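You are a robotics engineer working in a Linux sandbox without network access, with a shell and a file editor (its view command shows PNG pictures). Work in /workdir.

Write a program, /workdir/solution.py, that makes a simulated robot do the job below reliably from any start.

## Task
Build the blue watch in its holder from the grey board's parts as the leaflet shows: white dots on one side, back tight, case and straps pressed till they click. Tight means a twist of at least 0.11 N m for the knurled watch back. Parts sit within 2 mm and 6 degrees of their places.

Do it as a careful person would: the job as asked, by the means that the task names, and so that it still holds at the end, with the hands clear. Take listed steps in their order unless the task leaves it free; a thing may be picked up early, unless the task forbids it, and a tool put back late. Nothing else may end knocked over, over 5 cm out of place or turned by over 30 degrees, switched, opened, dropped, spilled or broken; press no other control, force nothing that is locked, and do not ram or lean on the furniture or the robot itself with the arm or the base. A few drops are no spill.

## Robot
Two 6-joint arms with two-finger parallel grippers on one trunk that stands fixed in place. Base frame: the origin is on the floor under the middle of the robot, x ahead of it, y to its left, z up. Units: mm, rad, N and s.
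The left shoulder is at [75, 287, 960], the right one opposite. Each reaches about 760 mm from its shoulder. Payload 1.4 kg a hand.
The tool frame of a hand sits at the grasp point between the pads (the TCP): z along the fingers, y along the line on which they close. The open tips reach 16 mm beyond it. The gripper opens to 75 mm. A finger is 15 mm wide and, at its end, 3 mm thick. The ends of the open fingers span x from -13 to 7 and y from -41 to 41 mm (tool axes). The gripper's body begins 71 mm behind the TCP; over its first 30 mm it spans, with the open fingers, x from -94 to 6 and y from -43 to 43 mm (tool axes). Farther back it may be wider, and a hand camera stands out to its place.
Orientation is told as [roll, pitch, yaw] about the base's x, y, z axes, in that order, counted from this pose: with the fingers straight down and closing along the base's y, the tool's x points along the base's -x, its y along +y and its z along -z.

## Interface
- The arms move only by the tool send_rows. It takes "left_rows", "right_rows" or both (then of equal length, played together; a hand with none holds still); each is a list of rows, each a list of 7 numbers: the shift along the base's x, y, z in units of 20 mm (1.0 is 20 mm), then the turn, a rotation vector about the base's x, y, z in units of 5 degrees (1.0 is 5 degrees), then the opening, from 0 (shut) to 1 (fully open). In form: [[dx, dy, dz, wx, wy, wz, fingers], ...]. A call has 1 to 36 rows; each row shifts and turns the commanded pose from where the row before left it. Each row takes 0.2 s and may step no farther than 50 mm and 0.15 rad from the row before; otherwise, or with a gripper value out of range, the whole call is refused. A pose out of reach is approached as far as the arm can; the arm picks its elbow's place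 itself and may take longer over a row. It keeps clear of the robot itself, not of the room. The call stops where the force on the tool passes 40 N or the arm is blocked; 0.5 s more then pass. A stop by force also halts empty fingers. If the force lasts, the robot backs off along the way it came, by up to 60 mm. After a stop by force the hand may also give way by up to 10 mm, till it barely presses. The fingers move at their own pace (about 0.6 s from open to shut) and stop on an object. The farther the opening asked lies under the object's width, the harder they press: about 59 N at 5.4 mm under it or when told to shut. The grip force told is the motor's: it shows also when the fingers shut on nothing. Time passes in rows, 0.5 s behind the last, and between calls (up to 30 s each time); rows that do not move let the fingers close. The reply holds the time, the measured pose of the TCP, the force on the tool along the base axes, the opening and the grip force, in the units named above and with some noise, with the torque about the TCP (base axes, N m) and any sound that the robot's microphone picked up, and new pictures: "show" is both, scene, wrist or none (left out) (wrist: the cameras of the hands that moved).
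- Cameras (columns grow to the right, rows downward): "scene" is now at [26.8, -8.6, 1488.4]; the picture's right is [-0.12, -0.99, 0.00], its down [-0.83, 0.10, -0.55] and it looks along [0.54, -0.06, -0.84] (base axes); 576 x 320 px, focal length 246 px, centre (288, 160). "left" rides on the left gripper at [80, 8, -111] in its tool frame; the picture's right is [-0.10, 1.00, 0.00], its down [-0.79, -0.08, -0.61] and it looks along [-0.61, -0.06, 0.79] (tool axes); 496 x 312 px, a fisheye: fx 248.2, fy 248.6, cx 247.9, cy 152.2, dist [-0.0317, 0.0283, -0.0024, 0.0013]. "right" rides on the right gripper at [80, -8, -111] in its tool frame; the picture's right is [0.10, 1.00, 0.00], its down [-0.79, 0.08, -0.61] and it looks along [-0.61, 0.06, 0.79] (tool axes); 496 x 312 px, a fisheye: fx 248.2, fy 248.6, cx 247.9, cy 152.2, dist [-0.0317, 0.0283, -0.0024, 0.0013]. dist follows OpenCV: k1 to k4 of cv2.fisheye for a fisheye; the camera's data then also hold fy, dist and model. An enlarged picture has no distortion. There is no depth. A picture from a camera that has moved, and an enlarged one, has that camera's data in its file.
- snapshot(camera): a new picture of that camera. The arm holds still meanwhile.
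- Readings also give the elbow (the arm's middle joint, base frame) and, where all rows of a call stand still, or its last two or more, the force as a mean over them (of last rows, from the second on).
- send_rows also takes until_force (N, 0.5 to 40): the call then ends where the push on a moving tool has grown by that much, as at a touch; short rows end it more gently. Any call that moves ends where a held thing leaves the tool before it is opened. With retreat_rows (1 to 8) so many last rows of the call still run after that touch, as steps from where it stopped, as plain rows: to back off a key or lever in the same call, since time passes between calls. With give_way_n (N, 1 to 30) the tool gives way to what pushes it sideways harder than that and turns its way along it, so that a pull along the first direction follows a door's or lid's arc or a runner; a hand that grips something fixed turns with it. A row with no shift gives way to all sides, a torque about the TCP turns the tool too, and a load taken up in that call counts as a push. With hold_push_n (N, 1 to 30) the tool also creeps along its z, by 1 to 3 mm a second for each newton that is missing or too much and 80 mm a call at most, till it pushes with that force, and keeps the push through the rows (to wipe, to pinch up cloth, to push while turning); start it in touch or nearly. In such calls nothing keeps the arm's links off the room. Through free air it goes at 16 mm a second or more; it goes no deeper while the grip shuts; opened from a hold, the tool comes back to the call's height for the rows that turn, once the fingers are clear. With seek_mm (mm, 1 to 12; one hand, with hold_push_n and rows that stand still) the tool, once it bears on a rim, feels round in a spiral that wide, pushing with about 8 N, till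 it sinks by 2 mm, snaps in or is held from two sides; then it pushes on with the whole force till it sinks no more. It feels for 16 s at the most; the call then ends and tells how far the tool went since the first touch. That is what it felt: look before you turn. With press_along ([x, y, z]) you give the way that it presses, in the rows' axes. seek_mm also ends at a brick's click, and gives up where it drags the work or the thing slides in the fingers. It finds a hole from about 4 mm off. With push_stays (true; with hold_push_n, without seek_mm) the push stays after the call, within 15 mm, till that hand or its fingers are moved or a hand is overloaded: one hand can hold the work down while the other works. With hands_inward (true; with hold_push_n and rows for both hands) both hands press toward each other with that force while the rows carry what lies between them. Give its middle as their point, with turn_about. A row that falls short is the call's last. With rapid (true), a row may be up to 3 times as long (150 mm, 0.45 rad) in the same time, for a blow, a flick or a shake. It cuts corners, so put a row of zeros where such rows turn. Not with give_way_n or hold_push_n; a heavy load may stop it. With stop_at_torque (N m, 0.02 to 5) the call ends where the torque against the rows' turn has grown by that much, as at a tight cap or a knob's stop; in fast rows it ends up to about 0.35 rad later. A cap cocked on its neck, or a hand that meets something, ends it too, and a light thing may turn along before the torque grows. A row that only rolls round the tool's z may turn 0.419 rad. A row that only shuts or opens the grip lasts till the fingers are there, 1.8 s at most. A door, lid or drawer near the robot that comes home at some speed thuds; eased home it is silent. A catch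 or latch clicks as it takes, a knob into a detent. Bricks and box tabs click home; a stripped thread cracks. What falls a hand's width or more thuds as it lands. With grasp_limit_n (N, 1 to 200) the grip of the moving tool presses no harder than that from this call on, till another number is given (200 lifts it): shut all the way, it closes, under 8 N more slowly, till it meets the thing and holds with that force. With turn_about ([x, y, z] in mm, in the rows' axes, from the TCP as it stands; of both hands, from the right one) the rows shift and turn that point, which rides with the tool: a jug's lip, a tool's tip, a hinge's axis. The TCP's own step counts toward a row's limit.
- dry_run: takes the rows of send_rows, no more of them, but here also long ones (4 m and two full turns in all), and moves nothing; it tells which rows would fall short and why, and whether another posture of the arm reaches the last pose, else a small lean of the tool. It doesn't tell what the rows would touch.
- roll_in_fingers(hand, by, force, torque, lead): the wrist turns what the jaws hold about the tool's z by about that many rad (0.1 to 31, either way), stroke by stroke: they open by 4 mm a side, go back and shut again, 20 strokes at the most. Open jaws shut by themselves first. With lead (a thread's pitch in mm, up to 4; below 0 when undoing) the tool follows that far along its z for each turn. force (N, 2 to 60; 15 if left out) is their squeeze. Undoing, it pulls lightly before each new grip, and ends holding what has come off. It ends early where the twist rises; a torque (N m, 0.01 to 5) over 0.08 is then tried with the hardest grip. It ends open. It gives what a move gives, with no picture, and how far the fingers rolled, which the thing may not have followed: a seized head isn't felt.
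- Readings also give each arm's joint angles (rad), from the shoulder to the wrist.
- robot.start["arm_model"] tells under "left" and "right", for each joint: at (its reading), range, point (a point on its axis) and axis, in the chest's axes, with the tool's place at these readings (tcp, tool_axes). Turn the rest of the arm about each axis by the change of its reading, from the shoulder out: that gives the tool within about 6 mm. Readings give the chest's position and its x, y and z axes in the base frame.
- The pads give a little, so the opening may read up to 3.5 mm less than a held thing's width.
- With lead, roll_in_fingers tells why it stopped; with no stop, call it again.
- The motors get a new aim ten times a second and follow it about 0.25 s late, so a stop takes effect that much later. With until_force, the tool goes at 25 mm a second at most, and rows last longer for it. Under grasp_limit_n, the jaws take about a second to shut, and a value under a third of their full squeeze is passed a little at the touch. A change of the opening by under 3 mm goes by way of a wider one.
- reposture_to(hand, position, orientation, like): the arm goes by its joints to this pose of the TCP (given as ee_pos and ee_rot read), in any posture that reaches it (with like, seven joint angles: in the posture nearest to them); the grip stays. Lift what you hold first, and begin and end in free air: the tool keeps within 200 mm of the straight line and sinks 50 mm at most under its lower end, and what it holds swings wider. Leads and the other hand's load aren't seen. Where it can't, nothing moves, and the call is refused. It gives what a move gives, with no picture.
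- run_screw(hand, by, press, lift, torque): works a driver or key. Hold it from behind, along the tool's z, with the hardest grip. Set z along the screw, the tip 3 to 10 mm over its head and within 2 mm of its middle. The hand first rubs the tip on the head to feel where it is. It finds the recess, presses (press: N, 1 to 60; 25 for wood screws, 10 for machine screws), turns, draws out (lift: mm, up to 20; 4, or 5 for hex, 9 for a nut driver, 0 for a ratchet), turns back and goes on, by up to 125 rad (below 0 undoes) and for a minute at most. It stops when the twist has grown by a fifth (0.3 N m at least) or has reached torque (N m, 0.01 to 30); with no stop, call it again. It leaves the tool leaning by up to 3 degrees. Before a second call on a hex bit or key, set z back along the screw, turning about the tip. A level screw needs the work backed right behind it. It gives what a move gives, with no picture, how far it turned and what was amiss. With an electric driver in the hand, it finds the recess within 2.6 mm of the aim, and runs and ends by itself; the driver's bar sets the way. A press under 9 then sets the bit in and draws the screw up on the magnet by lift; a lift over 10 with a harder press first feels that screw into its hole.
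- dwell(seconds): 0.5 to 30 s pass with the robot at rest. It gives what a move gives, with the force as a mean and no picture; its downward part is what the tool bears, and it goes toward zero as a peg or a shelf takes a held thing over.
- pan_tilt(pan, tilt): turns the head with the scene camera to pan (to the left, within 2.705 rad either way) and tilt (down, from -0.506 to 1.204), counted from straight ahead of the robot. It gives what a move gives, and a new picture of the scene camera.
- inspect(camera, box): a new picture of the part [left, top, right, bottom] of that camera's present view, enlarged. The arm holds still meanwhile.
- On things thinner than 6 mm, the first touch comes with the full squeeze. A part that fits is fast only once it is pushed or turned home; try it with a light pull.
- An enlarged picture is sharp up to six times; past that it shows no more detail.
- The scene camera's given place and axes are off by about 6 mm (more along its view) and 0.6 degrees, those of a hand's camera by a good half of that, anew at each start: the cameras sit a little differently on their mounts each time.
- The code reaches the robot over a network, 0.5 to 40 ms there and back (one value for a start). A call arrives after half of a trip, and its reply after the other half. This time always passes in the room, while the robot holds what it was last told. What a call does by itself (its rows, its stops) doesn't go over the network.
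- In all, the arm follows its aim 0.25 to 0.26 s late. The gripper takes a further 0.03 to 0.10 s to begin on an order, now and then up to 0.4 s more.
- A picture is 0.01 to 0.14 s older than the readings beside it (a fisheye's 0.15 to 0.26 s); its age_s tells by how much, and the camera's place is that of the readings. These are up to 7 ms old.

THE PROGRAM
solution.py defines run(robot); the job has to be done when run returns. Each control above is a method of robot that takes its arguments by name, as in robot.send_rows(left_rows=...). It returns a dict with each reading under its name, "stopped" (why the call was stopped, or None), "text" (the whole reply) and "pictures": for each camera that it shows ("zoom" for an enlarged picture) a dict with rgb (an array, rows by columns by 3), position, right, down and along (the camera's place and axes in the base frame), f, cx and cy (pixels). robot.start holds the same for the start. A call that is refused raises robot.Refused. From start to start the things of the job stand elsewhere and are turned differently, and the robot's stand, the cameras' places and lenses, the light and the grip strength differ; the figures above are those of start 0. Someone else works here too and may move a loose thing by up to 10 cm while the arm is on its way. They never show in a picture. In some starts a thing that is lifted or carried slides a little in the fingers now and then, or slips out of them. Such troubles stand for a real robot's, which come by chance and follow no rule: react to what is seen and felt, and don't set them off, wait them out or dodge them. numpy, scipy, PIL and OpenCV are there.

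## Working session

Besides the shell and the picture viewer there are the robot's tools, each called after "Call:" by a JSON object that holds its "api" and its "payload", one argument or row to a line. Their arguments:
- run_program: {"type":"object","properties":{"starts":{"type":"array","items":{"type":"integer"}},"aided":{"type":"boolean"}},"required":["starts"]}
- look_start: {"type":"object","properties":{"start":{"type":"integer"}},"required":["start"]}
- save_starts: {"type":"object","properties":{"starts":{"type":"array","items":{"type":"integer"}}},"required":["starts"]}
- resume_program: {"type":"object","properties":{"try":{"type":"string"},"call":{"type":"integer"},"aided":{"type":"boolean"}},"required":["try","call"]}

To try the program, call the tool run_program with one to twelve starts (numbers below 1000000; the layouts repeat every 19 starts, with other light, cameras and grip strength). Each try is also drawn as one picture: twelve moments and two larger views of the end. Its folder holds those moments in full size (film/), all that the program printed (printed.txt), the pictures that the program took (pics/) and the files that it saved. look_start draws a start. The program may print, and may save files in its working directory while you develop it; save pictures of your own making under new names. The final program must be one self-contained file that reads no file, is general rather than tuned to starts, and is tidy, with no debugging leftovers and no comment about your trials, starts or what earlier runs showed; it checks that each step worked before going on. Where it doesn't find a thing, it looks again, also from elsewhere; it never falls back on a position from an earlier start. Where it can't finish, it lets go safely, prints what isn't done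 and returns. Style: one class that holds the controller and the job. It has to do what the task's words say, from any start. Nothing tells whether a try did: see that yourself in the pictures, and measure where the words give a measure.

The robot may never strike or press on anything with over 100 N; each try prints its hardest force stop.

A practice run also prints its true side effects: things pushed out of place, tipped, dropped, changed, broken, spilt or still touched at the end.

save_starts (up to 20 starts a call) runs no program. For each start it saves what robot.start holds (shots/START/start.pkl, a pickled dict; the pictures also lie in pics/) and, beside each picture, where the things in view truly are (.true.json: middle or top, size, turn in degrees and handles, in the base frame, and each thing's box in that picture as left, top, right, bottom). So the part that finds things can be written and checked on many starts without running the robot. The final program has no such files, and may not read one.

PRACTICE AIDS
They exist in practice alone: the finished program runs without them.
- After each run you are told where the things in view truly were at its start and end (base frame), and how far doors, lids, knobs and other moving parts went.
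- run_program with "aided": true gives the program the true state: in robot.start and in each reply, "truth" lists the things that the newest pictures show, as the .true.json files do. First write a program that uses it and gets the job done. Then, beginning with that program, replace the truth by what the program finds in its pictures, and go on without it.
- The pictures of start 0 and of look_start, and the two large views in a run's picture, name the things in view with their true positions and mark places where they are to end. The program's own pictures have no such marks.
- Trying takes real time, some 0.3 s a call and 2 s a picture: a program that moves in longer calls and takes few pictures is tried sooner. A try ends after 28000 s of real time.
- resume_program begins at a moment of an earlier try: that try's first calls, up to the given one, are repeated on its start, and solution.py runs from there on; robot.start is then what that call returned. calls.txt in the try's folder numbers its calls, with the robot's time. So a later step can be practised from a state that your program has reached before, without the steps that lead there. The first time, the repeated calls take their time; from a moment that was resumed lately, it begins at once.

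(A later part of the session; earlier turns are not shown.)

```bash
cd /workdir && cat src/d_job.py
```

```text
# ----------------------------------------------------------------------------------- the job

def part(width, tips, home, seat, entry, grip=0.0, middle=0.0, turns=range(0, 360, 10)):
    """How a part is handled.

    width: between the fingers. tips: height of the fingertips over its underside. home: its rest
    on the board. seat: its pose in the holder. entry: the height over the seat at which it meets
    what guides it. grip, middle: where along its y the left and the right hand take it.
    turns: the angles from which the right hand can take it.
    """
    return SimpleNamespace(width=width, tips=tips, home=home and pose((*home, 14)), seat=seat, entry=entry,
                           grip=grip, middle=middle, turns=turns)


PARTS = {
    'bezel': part(42, 1.0, (55.5, 85), pose((0, 0, 13.44)), 3.5),
    'case': part(40.3, 6.5, None, pose((0, 0, 15.18)), 3.2, turns=[a + b for a in (90, 270) for b in range(-40, 41, 10)]),
    'display': part(35, 1.5, (55.5, -85), pose((0, 0, 16.43)), 9.6),
    'ring': part(35, 1.5, (-11.5, 85), pose((0, 0, 19.73)), 6.5),
    'back': part(41.6, 2.5, (-11.5, 10), pose((0, 0, 25.1)), 2.0),
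    'buckle strap': part(20, 0.8, (-12, -40), pose((0, -32.07, 21.2)), 4.4, -2.5, -34, (90, 270)),
    'holed strap': part(20, 0.8, (-62, 20), pose((0, 32.07, 21.2), 180), 4.4, -2.5, -45, (90, 270)),
}
HANDS = ('left', 'right')
PARKED = {'left': pose((260, 500, 980), 0, -10) @ DOWN, 'right': pose((220, -530, 980), -40, -10) @ DOWN}
TABLE = 780.0
CARRY_HEIGHT = TABLE + 58           # of the TCP: just over all that lies about, so that a slip does no harm
FULL_OPENING = 75.0
STICTION = np.array([0.004, 0.009, 0.006, 0.006, 0.006, 0.005])         # how far each joint may trail its command
JOINT_SCATTER = np.array([0.004, 0.002, 0.002, 0.0015, 0.0015, 0.002])  # the first joint also has play
LYING_FLAT = (10, 10, 0.3, 0.2, 0.2, 10)
HAND_BODY = np.vstack([lattice([-94, -44, 6], [-43, 0, 43], [-71, -101]), lattice([60, 105], [-25, 25], [-90, -130])])


def hand_points(width):
    """Points on the fingers, the gripper's body and its camera."""
    tips = np.vstack([FINGER_SECTIONS[0] + share * (FINGER_SECTIONS[1] - FINGER_SECTIONS[0]) for share in (0, 0.25, 0.5, 1)])
    return np.vstack([*on_fingers(np.vstack([tips, (tips[:2] + tips[2:4]) / 2]), width), HAND_BODY])


def grasp(name, along, turn, lean):
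    """The tool's pose on a part. It leans about the line on which the fingers close, one corner lowest."""
    contact = np.clip(0.6 - lean / 4, -3.5, 4.8)
    low_corner = max((6 - contact) * -np.sin(np.radians(lean)), (contact + 4.8) * np.sin(np.radians(lean)))
    return pose((0, along, PARTS[name].tips + low_corner), turn, lean) @ DOWN @ pose((-contact, 0, -16))


def best_change(miss, slopes):
    """The joint change that takes a miss under 1 most surely, given that a joint which moves at all jumps."""
    best = np.inf, None
    for used in lattice(*[(0, 1)] * 6)[1:]:
        change = np.linalg.lstsq(slopes * used, miss, rcond=None)[0] * used
        scatter = used * (JOINT_SCATTER ** 2 + np.maximum(0.004 - np.abs(change), 0) ** 2)
        left = norm(miss - slopes @ change)
        best = min(best, (left ** 2 + scatter @ (slopes ** 2).sum(0) + 1000 * (left > 0.9), change), key=lambda found: found[0])
    return best[1]


class WatchBuilder:
    """The controller of both arms and the job that they do."""

    def __init__(self, robot):
        self.robot, self.reply = robot, robot.start
        self.offsets = {hand: np.zeros(6) for hand in HANDS}        # true joint angles minus read ones
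        self.mounts = {hand: inv(self.reading(hand)) @ camera_pose(robot.start['pictures'][hand]) for hand in HANDS}
        self.leads = {hand: np.zeros(6) for hand in HANDS}          # commanded joint angles minus read ones
        self.openings = {hand: FULL_OPENING for hand in HANDS}
        self.places = {}                                            # poses of the things that lie on the table
        self.built = {}                                             # poses, in the holder, of the parts put in
        self.held = None                                            # the hand, its part and that part's pose in it

    # ---- moving

    def reading(self, hand):
        """The tool's pose as read. The joint angles tell its turn more finely than its own reading does."""
        side, angles = 1 if hand == 'right' else -1, np.delete(self.reply[hand + '_joint angles'], 2)
        tool = forward(hand, (angles - (0, 0, 0, 0, np.pi / 2, 0)) * (side, 1, 1, 1, -side, -side))
        tool[:3, 3] = self.reply[hand + '_ee_pos']
        return tool

    def joints(self, hand):
        return inverse(hand, self.reading(hand))[0] + self.offsets[hand]

    def tool(self, hand):
        return forward(hand, self.joints(hand))

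    def send(self, hand, steps, **options):
        """Sends steps (shifts and rotation vectors) as rows, and raises if the part in the hand is lost."""
        rows = [[*(step[:3] / 20), *(np.degrees(step[3:]) / 5), self.openings[hand] / FULL_OPENING] for step in steps]
        for first in range(0, len(rows), 36):
            chunk = np.array(rows[first:first + 36]).tolist()
            self.reply = self.robot.send_rows(**{hand + '_rows': chunk}, show='none', **options)
            if self.held and self.held.hand == hand and self.reply[hand + '_width'] < PARTS[self.held.name].width - 8:
                name, self.held = self.held.name, None
                raise RuntimeError(f'the {name} slipped out of the {hand} hand')
            if self.reply['stopped'] and not options:
                raise RuntimeError(f'the {hand} arm was stopped: {self.reply["stopped"]}')

    def follow(self, hand, path, pace=25.0, still=2, **options):
        """Moves through joint angles. The command keeps the lead over the arm that it has now."""
        steps, last = [], forward(hand, self.joints(hand) - self.offsets[hand])
        for q in path:
            goal = forward(hand, q - self.offsets[hand])
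            step = difference(goal, last)
            count = int(max(norm(step[:3]) / pace, norm(step[3:]) / 0.13)) + 1
            steps, last = steps + [step / count] * count, goal
        self.send(hand, steps + [np.zeros(6)] * still, **options)
        self.leads[hand] = np.clip(self.leads[hand] + path[-1] - self.joints(hand), -STICTION, STICTION)

    def move(self, hand, goal, **options):
        self.follow(hand, [inverse(hand, goal)[0]], **options)

    def rise(self, hand, height):
        """Goes straight up, leaning the tool toward the arm where it would not reach otherwise."""
        start = self.tool(hand)
        for _ in range(4):
            if self.tool(hand)[2, 3] > height - 4:
                return
            self.move(hand, raised(start, height - start[2, 3]), pace=12, still=1)

    def travel(self, hand, goal):
        """Rises clear of the things, swings over by the joints and sinks to the goal."""
        self.rise(hand, CARRY_HEIGHT)
        start, above = self.tool(hand), raised(goal, max(CARRY_HEIGHT - goal[2, 3], 0))
        q0, q1 = self.joints(hand), inverse(hand, above)[0]
        path = []
        for share in np.linspace(0, 1, int(np.abs(q1 - q0).max() / 0.1) + 2)[1:]:
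            between = forward(hand, q0 + share * (q1 - q0))
            lowest = start[2, 3] + share * (above[2, 3] - start[2, 3])
            path.append(inverse(hand, raised(between, max(lowest - between[2, 3], 0)))[0])
        self.follow(hand, path, pace=40)
        self.settle(hand, above, 3, 4)
        if above[2, 3] > goal[2, 3] + 1:
            self.settle(hand, goal, 2.5, 2.5)

    def settle(self, hand, goal, sideways, upright, degrees=1.5, point=(0, 0, 16), above=0.0, tries=25):
        """Corrects the command until a point of the tool rests within the tolerances of its goal.

        The joints stick and then jump, so each step moves only those that promise a gain. With a
        height above, the point stops that much short, on the arc by which the shoulder alone
        would bring it down to the goal.
        """
        at = pose(point)
        scale = 1 / np.array([sideways, sideways, upright, *[np.radians(degrees)] * 3])
        for count in range(tries + 1):
            q = self.joints(hand)
            now = forward(hand, q) @ at
            slopes = np.array([difference(forward(hand, q + step) @ at, now) * 1000 for step in np.eye(6) / 1000]).T
            miss = difference(goal @ at, now)
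            if above:
                arc = slopes[:, 1] / slopes[2, 1] - np.eye(6)[2]
                miss, slopes = miss - arc * miss[2] + np.eye(6)[2] * above, slopes - np.outer(arc, slopes[2])
            miss, slopes = miss * scale, slopes * scale[:, None]
            there = max(norm(miss[:2]), abs(miss[2]), norm(miss[3:])) < 1
            if there or count == tries:
                return there
            change = best_change(miss, slopes)
            way, lead = np.sign(change), self.leads[hand]
            slack = np.maximum(0.6 * STICTION - way * lead, 0)
            self.follow(hand, [q + way * (slack + np.maximum(np.abs(change) - 0.003, 0.0015))], pace=8, still=1)

    def set_fingers(self, hand, opening):
        self.openings[hand] = opening
        self.send(hand, [np.zeros(6)] * 3)

    def park(self, hand):
        if norm(self.tool(hand)[:3, 3] - PARKED[hand][:3, 3]) > 30:
            self.rise(hand, CARRY_HEIGHT + 40)
            self.travel(hand, PARKED[hand])

    # ---- looking

    def scene_view(self, centre, width):
        """The scene camera's enlarged picture, so many of its pixels wide, around a point."""
        whole = self.scene_picture
        size = np.array(whole['rgb'].shape[1::-1])
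        x, y, z = apply(inv(camera_pose(whole)), np.array([centre], float))[0]
        extent = size * width / size[0]
        corner = np.clip(np.array([whole['cx'], whole['cy']]) + whole['f'] * np.array([x, y]) / z - extent / 2, 0, size - extent)
        picture = self.robot.inspect(camera='scene', box=np.r_[corner, corner + extent].tolist())['pictures']['zoom']
        return make_view(picture, camera_pose(picture), 15)

    def hand_view(self, hand, centre, radius, masked=True):
        """A hand camera's enlarged picture of a ball around a point."""
        whole, tool = self.robot.start['pictures'][hand], self.tool(hand)
        camera = tool @ self.mounts[hand]
        size = np.array(whole['rgb'].shape[1::-1])
        ray = apply(inv(camera), np.array([centre], float))[0]
        aside = ray[:2] / norm(ray[:2]) * np.arctan2(norm(ray[:2]), ray[2])
        extent = np.clip(2 * whole['f'] * np.arctan(radius / norm(ray)), size[0] / 6, size[1])
        corner = np.clip(np.array([whole['cx'], whole['cy']]) + whole['f'] * aside - extent / 2, 0, size - extent)
        picture = self.robot.inspect(camera=hand, box=np.r_[corner, corner + extent].tolist())['pictures']['zoom']
        view = make_view(picture, camera, 5)
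        if masked:
            mask_fingers(view, tool, self.reply[hand + '_width'])
        return view

    def things(self, without=()):
        """The shapes and poses of all that lies on the table or in the holder."""
        poses = {**self.places, **{name: self.places['holder'] @ seat for name, seat in self.built.items()}}
        return [(SHAPES[name], where) for name, where in poses.items() if name not in without]

    def hiding(self, name):
        """The things that may hide parts of the named one."""
        others = [(thing, where) for thing, where in self.things((name, 'board', 'leaflet', 'holder'))
                  if name not in self.places or norm(where[:2, 3] - self.places[name][:2, 3]) < 130]
        if self.held and self.held.name != name:
            others.append((SHAPES[self.held.name], self.tool(self.held.hand) @ self.held.pose))
        return others

    def survey(self):
        """Finds the holder, the board and the leaflet with the scene camera."""
        for hand in HANDS:
            self.park(hand)
        for pan, tilt, width in ((0, 1.05, 330), (0, 0.95, 420), (0.4, 1.0, 420), (-0.4, 1.0, 420)):
            self.reply = self.robot.pan_tilt(pan=pan, tilt=tilt)
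            self.scene_picture = self.reply['pictures']['scene']
            centre = apply(pose(yaw=np.degrees(pan)), np.array([[520, 0, TABLE]]))[0]
            view = self.scene_view(centre, width)
            found = {name: search(view, SHAPES[name], [pose(centre, yaw) for yaw in range(0, 360, 6)], (200, 400),
                                  LYING_FLAT, tries=4) for name in ('holder', 'board')}
            if min(score for _, score in found.values()) > 1.5:
                self.places.update({name: levelled(where) for name, (where, _) in found.items()})
                guesses = [pose(self.places['holder'][:3, 3] + (90, 90, 0), yaw, -54) for yaw in spread(24, 4)]
                self.places['leaflet'] = search(view, SHAPES['leaflet'], guesses, (100, 200), (10, 10, 0.3, 2, 2, 10))[0]
                return
        raise RuntimeError('the holder and the board are not to be seen')

    def ground(self, place):
        """The height of the table or the board at a place."""
        x, y, _ = apply(inv(self.places['board']), np.array([place], float))[0]
        return TABLE + (6 if abs(x) < 95 and abs(y) < 125 else 0)

    def spot(self, name, view=None):
        """Finds a part with the scene camera: on its rest, or else anywhere near."""
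        thing, home = SHAPES[name], PARTS[name].home
        centre = self.places['board'][:3, 3]
        view = view or self.scene_view(centre, 192)
        if home is not None:
            where, score = search(view, thing, [self.places['board'] @ home], 8, LYING_FLAT, self.hiding(name), 1)
            if score > 1.0:
                self.places[name] = levelled(where)
                return
        for aside in (0, -250, 250):
            middle = centre + (0, aside, 3)
            view = self.scene_view(middle, 192) if aside else view
            guesses = [pose(middle, yaw) for yaw in (range(0, 360, 10) if thing.turns else [0])]
            where, score = search(view, thing, guesses, (170, 290), LYING_FLAT, tries=5)
            if score > 1.1:
                ray = where[:3, 3] - view.camera[:3, 3]
                self.places[name] = pose(ray * (self.ground(where[:3, 3]) - where[2, 3]) / ray[2]) @ levelled(where)
                return
        raise RuntimeError(f'the {name} is not to be seen')

    def register(self, hand, name, view, reach, turn):
        """Corrects an arm's joint offsets by its camera's view of the holder or the board."""
        thing, known, others = SHAPES[name], self.places[name], self.hiding(name)
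        leans = spread(turn / 2, 4) if turn > 6 else [0]
        guesses = [known @ pose((0, 0, z), yaw, pitch, roll)
                   for z in spread(reach / 4, 10) for yaw in spread(turn, 2.5) for pitch in leans for roll in leans]
        where, score = search(view, thing, guesses, reach, (reach,) * 3 + (turn + 1,) * 3, others, 1 + int(turn / 2))
        if score > 1.2:
            correction = known @ inv(where)
            self.offsets[hand] += inverse(hand, correction @ self.tool(hand))[0] - self.joints(hand)
            view.camera = correction @ view.camera
        return score > 1.2

    def calibrate(self, hand, name):
        """Learns where a hand's camera sits against its fingers, and where the arm truly is."""
        centre = self.places[name][:3, 3]
        yaw, lean = (-60, -20) if hand == 'left' else (np.degrees(np.arctan2(*(centre - ARM_BASE[hand])[1::-1])), -20)
        back = pose(yaw=yaw)[:3, 0]
        self.openings[hand] = 45.0
        self.travel(hand, pose(centre - 45 * back + (0, 0, 120), yaw, lean) @ DOWN)
        for aside in (0, 30, -30):
            tool = self.tool(hand)
            view = self.hand_view(hand, apply(tool, np.array([[0, 0, 2]]))[0], 42, masked=False)
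            shift, score = finger_shift(view, tool, self.reply[hand + '_width'])
            if score > 0.55:
                self.mounts[hand] = pose(shift) @ self.mounts[hand]
                break
            self.travel(hand, pose((0, aside, 0)) @ tool)
        else:
            raise RuntimeError(f'the {hand} fingers are not to be seen')
        for turn in (5, 9, 12):
            if self.register(hand, name, self.hand_view(hand, centre, 190), 40, turn):
                return
        raise RuntimeError(f'the {hand} camera does not find the {name}')

    def see(self, hand, name, reach):
        """Measures a lying part with a hand's camera."""
        thing, known, others = SHAPES[name], self.places[name], self.hiding(name)
        view = self.hand_view(hand, apply(known, (thing.low + thing.high)[None] / 2)[0], thing.size / 2 + reach + 5)
        yaws = spread(0.6 * reach, 5) if thing.turns else [0]
        where, score = search(view, thing, [known @ pose((0, 0, z), yaw) for z in spread(reach / 4, 4) for yaw in yaws],
                              reach, (5, 5, 5, 3, 3, 5), others)
        if score < 1.5 and reach > 10:
            guesses = [levelled(known) @ pose((0, 0, z), yaw, pitch, roll) for z in (-6, 0, 6) for yaw in yaws
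                       for pitch in spread(12, 12) for roll in spread(12, 12)]
            where, score = max((where, score), search(view, thing, guesses, reach, (5, 5, 5, 8, 8, 5), others, 6),
                               key=lambda found: found[1])
        if score < 1.15:
            raise RuntimeError(f'the {name} is not where it was')
        self.places[name] = levelled(where) if tilt_of(where) < 2.5 else where

    def see_held(self, view):
        """Measures the pose of the held part in the fingers."""
        thing, tool = SHAPES[self.held.name], self.tool(self.held.hand)
        known = tool @ self.held.pose
        where, score = search(view, thing, [known], 2.5, (2, 2, 2, 2, 2, 2), tries=1)
        if score < 1.3:
            pivot = tool @ pose((0, 0, 14))
            guesses = [pivot @ pose((0, 0, z), pitch=lean) @ inv(pivot) @ known for z in spread(4, 2) for lean in spread(20, 5)]
            where, score = max((where, score), search(view, thing, guesses, 10, (3, 3, 3, 4, 4, 4)), key=lambda found: found[1])
        if score < 0.8:
            raise RuntimeError(f'the {self.held.name} does not sit in the fingers as it should')
        self.held.pose = inv(tool) @ where

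    # ---- planning

    def strain(self, hand, tools):
        """A cost for each tool pose that grows toward the end of the arm's reach and of the wrist's range."""
        cost = 0
        for height in (0, 40):
            q, spare = inverse(hand, raised(tools, height))
            room = (WRIST_LIMITS - np.abs(q - self.offsets[hand])[..., 3:]).min(-1)
            cost = np.maximum(cost, np.where((spare < 5) | (room < 0.05), np.inf,
                                             4 * ramp(spare, 25, 5) ** 2 + 4 * ramp(room, 0.3, 0.05) ** 2))
        return cost

    def clearance(self, points, without):
        """For each set of points, the least distance to the things."""
        least = np.full(points.shape[:-2], np.inf)
        for thing, where in self.things(without):
            local = apply(inv(where), points)
            near = (np.maximum(thing.low - local, local - thing.high).max(-1) < 30).any(-1)
            least[near] = np.minimum(least[near], distance(thing.solids, local[near]).min(-1))
        return least

    def opening_for(self, name):
        return PARTS[name].width + 12

    def grasps(self, hand, name, where):
        """The ways in which a hand can take a part at a pose, as poses of the tool on it, and their costs."""
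        spec = PARTS[name]
        seat = self.places['holder'] @ spec.seat
        if hand == 'left':
            at_holder = -90 - yaw_of(seat) + yaw_of(self.places['holder'])
            turns, leans = [at_holder] if SHAPES[name].turns else spec.turns, range(0, -26, -5)
        else:
            turns, leans = spec.turns, range(-35, 26, 5)
        ways = lattice(turns, leans)
        tools = np.array([grasp(name, spec.grip if hand == 'left' else spec.middle, *way) for way in ways])
        cost = (ways[:, 1] / 20) ** 2 + self.strain(hand, where @ tools)
        if hand == 'left':
            cost += self.strain(hand, seat @ np.array([grasp(name, spec.grip, at_holder, lean) for _, lean in ways]))
        return tools, cost

    def crowding(self, name, tools):
        """A cost for how near the open hand comes to other things on its way down to each pose."""
        points = hand_points(self.opening_for(name))
        lifted = apply(tools, points) + (0, 0, 3)
        room = self.clearance(lifted, (name,))
        ground = self.clearance(lifted + (0, 0, 8), (name,))
        return 30 * ramp(room, 2, -3) + 2 * ramp(ground, 9, 2) + 10 * ramp(self.clearance(lifted[:, -len(HAND_BODY):], ()), 25, 0)

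    def relay_spots(self, name):
        """Poses on the table, near both arms, with room for a part and fingers around it, and their costs."""
        thing, holder = SHAPES[name], self.places['holder']
        middle = pose((0, PARTS[name].middle, 0))
        spots = np.array([pose((holder[0, 3] + x, y, TABLE), yaw) @ inv(middle) for x, y, yaw in
                          lattice([-76, -50, -25], spread(120, 20), range(0, 360, 15) if thing.turns else [0])])
        outline = apply(spots, thinned(thing.edges[:, :3], 80))
        room = np.minimum(self.clearance(outline, (name,)), outline[..., 0].min(-1) - (holder[0, 3] - 115))
        cost = 6 * ramp(room, 35, 12) ** 2 + np.array([self.grasps('left', name, spot)[1].min() if free > 12 else np.inf
                                                       for spot, free in zip(spots, room)])
        return spots[room > 12], cost[room > 12]

    def plan(self, hand, name):
        """The best grasp on a part where it lies, its cost and, for the right hand, where to put the part."""
        tools, cost = self.grasps(hand, name, self.places[name])
        tools, cost = tools[cost < np.inf], cost[cost < np.inf]
        if not len(tools):
            return None, np.inf, None
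        cost += self.crowding(name, self.places[name] @ tools)
        if hand == 'left':
            return tools[cost.argmin()], cost.min(), None
        spots, spot_cost = self.relay_spots(name)
        if not SHAPES[name].turns:
            spots = np.concatenate([spots @ pose(yaw=yaw) for yaw in range(0, 360, 20)])
            spot_cost = np.tile(spot_cost, 18)
        cost = cost + np.minimum(spot_cost, 40)[:, None] + self.strain(hand, spots[:, None] @ tools)
        spot, way = np.unravel_index(cost.argmin(), cost.shape)
        return tools[way], cost.min(), spots[spot]

    # ---- handling

    def take(self, hand, name):
        """Grips a lying part and lifts it. Gives the relay spot that goes with the grip."""
        self.openings[hand] = self.opening_for(name)
        for height, reach in ((45, 25), (14, 8)):
            tool, cost, spot = self.plan(hand, name)
            if cost == np.inf:
                raise RuntimeError(f'the {hand} hand cannot get at the {name}')
            self.travel(hand, raised(self.places[name] @ tool, height))
            self.see(hand, name, reach)
        goal = self.places[name] @ tool
        self.settle(hand, raised(goal, 4), 1.2, 2)
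        self.settle(hand, goal, 1.0, 0.8)
        self.set_fingers(hand, 0.0)
        if abs(self.reply[hand + '_width'] - PARTS[name].width + 1.5) > 4:
            raise RuntimeError(f'the {hand} hand missed the {name}')
        where = inv(self.tool(hand)) @ self.places.pop(name)
        centred = pose((0, -where[1, 3], 0)) @ where
        if hand == 'left' and not SHAPES[name].turns:
            centred = centred @ pose(yaw=yaw_of(inv(centred) @ DOWN) + 90)
        self.held = SimpleNamespace(hand=hand, name=name, pose=centred)
        self.rise(hand, CARRY_HEIGHT)
        return spot

    def let_go(self, spare=8):
        hand, name, where = self.held.hand, self.held.name, self.tool(self.held.hand) @ self.held.pose
        self.held = None
        self.set_fingers(hand, PARTS[name].width + spare)
        return where

    def put_down(self, spot):
        """Sets the held part on the table, feeling for it."""
        hand, name = self.held.hand, self.held.name
        self.travel(hand, raised(spot, 8) @ inv(self.held.pose))
        for _ in range(5):
            before = self.tool(hand)
            self.move(hand, raised(before, -7), pace=3, still=1)
            if before[2, 3] - self.tool(hand)[2, 3] < 2.5:
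                break
        where = self.let_go()
        self.places[name] = pose((*where[:2, 3], self.ground(where[:3, 3])), yaw_of(where))
        self.rise(hand, CARRY_HEIGHT)

    def fetch(self, name):
        """Gets a part into the left hand, by way of the right one where that is needed."""
        for _ in range(3):
            if self.plan('left', name)[1] < 12:
                break
            self.park('left')
            self.put_down(self.take('right', name))
            self.park('right')
        self.take('left', name)

    def seat(self, name):
        return self.places['holder'] @ PARTS[name].seat

    def see_both(self, reach):
        """Measures the holder and the held part in one picture, and gives the part's pose against its seat."""
        name = self.held.name
        view = self.hand_view('left', (self.seat(name) + self.tool('left') @ self.held.pose)[:3, 3] / 2, 58)
        if not self.register('left', 'holder', view, reach, 0):
            raise RuntimeError('the holder is not where it was')
        self.see_held(view)
        return difference(self.tool('left') @ self.held.pose, self.seat(name))

    def aim(self, name, aside=(0, 0)):
        """Brings the held part over its seat, so that the shoulder alone lets it down into what guides it."""
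        entry = pose((*aside, PARTS[name].entry)) @ self.seat(name)
        for sideways, upright, degrees in ((1.3, 1.5, 0.8), *[(0.3, 2.5, 2.2)] * 5):
            self.settle('left', entry @ inv(self.held.pose), sideways, upright, degrees, self.held.pose[:3, 3], 4.5)
            self.see_both(4)
            if self.settle('left', entry @ inv(self.held.pose), 0.4, 3, 2.5, self.held.pose[:3, 3], 4.5, 0):
                return

    def let_down(self, floor):
        """Turns the shoulder alone until the held part is down at a height or bears on something."""
        lead = self.leads['left'][1] - STICTION[1]
        while (self.tool('left') @ self.held.pose)[2, 3] > floor and lead < 0.014:
            q, step = self.joints('left'), 0.004 + max(-lead - 0.004, 0)
            self.follow('left', [q + np.eye(6)[1] * step], still=1)
            lead += q[1] + step - self.joints('left')[1]
        return lead
```

```bash
cd /workdir && cat hooks.py xl.py x1.py x4.py mk.sh d.sh
```

```text
# ============ dev hooks
import pickle, os, time, sys, traceback
np.set_printoptions(suppress=True, linewidth=200, precision=2)
LOG = open('dev.txt', 'w'); NPIC = [0]
def log(*a): print(*a, file=LOG, flush=True)
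def fmt(M): return f'{M[:3, 3].round(2)} rpy{Rotation.from_matrix(M[:3, :3]).as_euler("xyz", degrees=True).round(1)}'
def draw(view, thing, where, others, col=(0, 255, 0)):
    if not hasattr(view, 'im'): view.im = np.clip(255 * (view.image / 255.)**.8, 0, 255).astype('u1'); NPIC[0] += 1; view.n = NPIC[0]; view.rec = []
    e = thing.edges[unhidden(view, thing, where, thing.edges[:, :3], others)]
    uv = project(view, apply(inv(view.camera) @ where, e[:, :3]))
    for u in uv[in_picture(view, uv)]: cv2.circle(view.im, tuple(np.round(u * 16).astype(int)), 6, col, -1, cv2.LINE_AA, 4)
    os.makedirs('v', exist_ok=True); cv2.imwrite(f'v/{view.n:03}.jpg', view.im[:, :, ::-1], [1, 92])
NAMES = {id(v): k for k, v in SHAPES.items()}
_search = search
def search(view, thing, guesses, reach, doubt, others=(), tries=3):
    t = time.time(); where, score = _search(view, thing, guesses, reach, doubt, others, tries); draw(view, thing, where, others, (0, 255, 0) if NAMES.get(id(thing)) not in ('holder', 'board') else (255, 0, 255))
    log(f'   [{view.n}] search {NAMES.get(id(thing))} n={len(guesses)} r={reach} score {score:.2f} {fmt(where)} moved {(where - guesses[len(guesses) // 2])[:3, 3].round(2)} {time.time() - t:.1f}s')
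    view.rec.append(dict(name=NAMES.get(id(thing)), where=where, camera=view.camera.copy(), guesses=guesses, reach=reach, doubt=doubt, tries=tries, score=score, others=[(NAMES.get(id(o)), w) for o, w in others]))
    pickle.dump(dict(image=view.image.astype('u1'), f=view.f, centre=view.centre, clear=view.clear, rec=view.rec), open(f'v/{view.n:03}.pkl', 'wb'))
    return where, score
class Spy:
    def __init__(s, robot): s.r = robot; s.start = robot.start; s.Refused = robot.Refused; s.n = 0
    def __getattr__(s, k):
        def f(**kw):
            o = getattr(s.r, k)(**kw); s.n += 1
            snd = {a: b for a, b in o.items() if not a.startswith(('left_', 'right_', 'chest', 'head pan', 'left joints', 'right joints')) and a not in ('stopped', 'text', 't', 'pictures', 'truth')}
            if k in ('inspect', 'snapshot'): return o
            snd.update({'line%d' % i: l for i, l in enumerate(o['text'].splitlines()) if l.split(':')[0] not in o})
            snd = {a[:40]: str(b)[:90] for a, b in snd.items()}
            if o.get('stopped') or snd or k not in ('send_rows', 'inspect', 'pan_tilt') or len(kw) > 2: log(f'  call {s.n} {k}', {a: b for a, b in kw.items() if 'rows' not in a}, 'stopped:', o.get('stopped'), snd)
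            return o
        return f
def traced(name):
    f = getattr(WatchBuilder, name)
    def g(self, *a, **k):
        n0 = self.robot.n
        if name not in ('settle', 'see_both'): log(f'{name}', *[x for x in a if isinstance(x, (str, int, float))], f'@call {n0} t={self.reply["t"]}')
        r = f(self, *a, **k)
        if name == 'see_both': log('  seen', r * [1, 1, 1, 57.3, 57.3, 57.3])
        if name == 'settle' and a[2] < 1.6 and self.robot.n > n0: at = pose(a[5] if len(a) > 5 else (0, 0, 16)); log(f'  settle {r} in {self.robot.n - n0}: miss {difference(a[1] @ at, self.tool(a[0]) @ at) * [1, 1, 1, 57, 57, 57]}')
        if name in ('take', 'hover'): log('  held', fmt(self.held.pose), 'w', self.reply[self.held.hand + '_width'], self.reply[self.held.hand + '_grasp_force'], 'tool', fmt(self.tool(self.held.hand) @ DOWN))
        if name == 'calibrate': log('  offsets', np.degrees(self.offsets[a[0]]), 'mount', self.mounts[a[0]][:3, 3])
        return r
    setattr(WatchBuilder, name, g)
for n in 'survey spot calibrate take put_down aim see_both settle let_go insert press screw verify recover'.split():
    if hasattr(WatchBuilder, n): traced(n)
def checkpoint(b, tag):
    pickle.dump({**{k: v for k, v in b.__dict__.items() if k != 'robot'}, 'start': b.robot.start}, open(f'state_{b.robot.n}.pkl', 'wb')); log(f'CHECKPOINT {tag} call {b.robot.n}')
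def restore(robot, path):
    d = pickle.load(open(path, 'rb')); spy = Spy(robot); spy.n = int(path.split('_')[-1][:-4]); b = WatchBuilder.__new__(WatchBuilder)
    spy.start = d.pop('start'); b.__dict__.update(d); b.robot = spy
    if not hasattr(b, 'leads'): b.leads = {h: np.zeros(6) for h in HANDS}
    if 'left_ee_pos' in robot.start: b.reply = robot.start
    else: b.send('left', [np.zeros(6)] * 2)
    return b
def rel(b, name):
    d = difference(b.tool('left') @ b.held.pose, b.seat(name)); return d * [1, 1, 1, 57.3, 57.3, 57.3]
def shot(b, tag, cam='left', centre=None, radius=45):
    c = b.places['holder'][:3, 3] + (0, 0, 20) if centre is None else centre
    v = b.scene_view(c, 96) if cam == 'scene' else b.hand_view(cam, c, radius)
    NPIC[0] += 1; os.makedirs('v', exist_ok=True); v.n = NPIC[0]; v.im = np.clip(255 * (v.image / 255.)**.7, 0, 255).astype('u1'); v.rec = [dict(name='holder', where=b.places['holder'], camera=v.camera.copy())]
    cv2.imwrite(f'v/{v.n:03}.jpg', v.im[:, :, ::-1], [1, 92]); pickle.dump(dict(image=v.image.astype('u1'), f=v.f, centre=v.centre, clear=v.clear, rec=v.rec), open(f'v/{v.n:03}.pkl', 'wb')); log(f'   [{v.n}] shot {tag}')
    return v

_follow = WatchBuilder.follow; JL = open('joints.txt', 'w')
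def follow(self, hand, path, *a, **k):
    q = self.joints(hand); r0 = np.delete(self.reply[hand + '_joint angles'], 2); _follow(self, hand, path, *a, **k); r1 = np.delete(self.reply[hand + '_joint angles'], 2)
    print(self.robot.n, hand[0], *(f'{x * 1000:.1f}' for x in np.r_[path[-1] - q, (r1 - r0) * ([-1, 1, 1, 1, 1, 1] if hand == 'left' else [1, 1, 1, 1, -1, -1])]), *self.reply[hand + '_wrist_force'], *self.reply[hand + '_ee_pos'], file=JL, flush=True)
WatchBuilder.follow = follow
def views(b, tag, far=False):
    c = b.places['holder'][:3, 3] + (0, 0, 22); b.openings['left'] = 75.
    for yaw, lean, back, up in ((-90, 0, 0, 30), (-90, -30, 25, 50), (-10, -20, 15, 45), (60, -20, 15, 45), (60, 10, 0, 35)):
        b.travel('left', pose(c - back * pose(yaw=yaw)[:3, 0] + (0, 0, up), yaw, lean) @ DOWN); b.send('left', [np.zeros(6)] * 2)
        v = shot(b, tag, radius=105 if far else 55); b.register('left', 'holder', v, 12, 2.5)
def place(b, name, floor, tries=((0, 0),)):
    b.travel('left', raised(b.seat(name), PARTS[name].entry + 14) @ inv(b.held.pose)); b.see_both(8)
    for aside in tries:
        b.aim(name, aside); n = b.robot.n
        lead = b.let_down(b.seat(name)[2, 3] + floor); log('down', rel(b, name), lead, b.robot.n - n)
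        if b.see_both(4)[2] < max(floor, 0) + 1.8: break
        b.move('left', raised(b.tool('left'), 16))
    return lead
def leave(b, name, lead):
    b.follow('left', [b.joints('left') - np.eye(6)[1] * max(lead + .008, 0)]); t = b.tool('left')
    b.built[name] = PARTS[name].seat; b.let_go(); log('  moved in release', difference(b.tool('left'), t) * [1, 1, 1, 57, 57, 57]); shot(b, name + ' released'); b.rise('left', 850)
def touch(b, lean):
    H = b.places['holder']; b.openings['left'] = 45.
    b.travel('left', H @ pose((0, 70, 10.3 + 8), -90, lean) @ DOWN @ pose((0, 0, -16)))
    def tips(): return apply(inv(H) @ b.tool('left'), on_fingers(FINGER_SECTIONS[0], 45).reshape(-1, 3))[:, 2].min() - 10.3
    b.register('left', 'holder', b.hand_view('left', H[:3, 3] + (0, 60, 10), 100), 6, 0); o = []
    for i in range(9):
        b.follow('left', [b.joints('left') + np.eye(6)[1] * .006]); o.append((round(tips(), 1), b.reply['left_wrist_force'][2]))
    b.register('left', 'holder', b.hand_view('left', H[:3, 3] + (0, 60, 10), 100), 6, 0); log('touch', lean, np.array(o).T, tips()); b.move('left', raised(b.tool('left'), 20))
def run(robot):
    b = WatchBuilder(Spy(robot))
    b.survey(); view = b.scene_view(b.places['board'][:3, 3], 192)
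    for n in PARTS: b.spot(n, view)
    b.calibrate('left', 'holder'); b.park('left'); b.calibrate('right', 'board'); checkpoint(b, 'calibrated')
    b.fetch('bezel'); checkpoint(b, 'bezel held')
    b.hover('bezel', 18, 1.5); b.hover('bezel', 5, .3); checkpoint(b, 'bezel hover')
exec(open('/workdir/xl.py').read())
def run(robot):
    b = restore(robot, '/workdir/runs/024_start2/state_518.pkl'); b.built = {n: PARTS[n].seat for n in b.built}
    b.held.pose = b.held.pose @ pose(yaw=yaw_of(inv(b.held.pose) @ DOWN) + 90)
    leave(b, 'ring', place(b, 'ring', 6.7)); views(b, 'ring')
    touch(b, 0); touch(b, -20)
    b.fetch('back'); checkpoint(b, 'back held')
    place(b, 'back', -2); checkpoint(b, 'back on')
#!/bin/bash
# ./mk.sh x.py : dev build ; ./mk.sh : final build
cd /workdir
if [ -n "$1" ]; then cat src/[a-z]_*.py hooks.py "$1" > solution.py; else cat src/[a-z]_*.py > solution.py; fi
python3 -m py_compile solution.py
#!/bin/bash
# d.sh [pattern-to-drop] : newest run's log, short
r=$(ls -d runs/*/ | tail -1); echo $r; grep -vE "${1:-search|shot}" $r/dev.txt | cut -c1-${2:-260}
```

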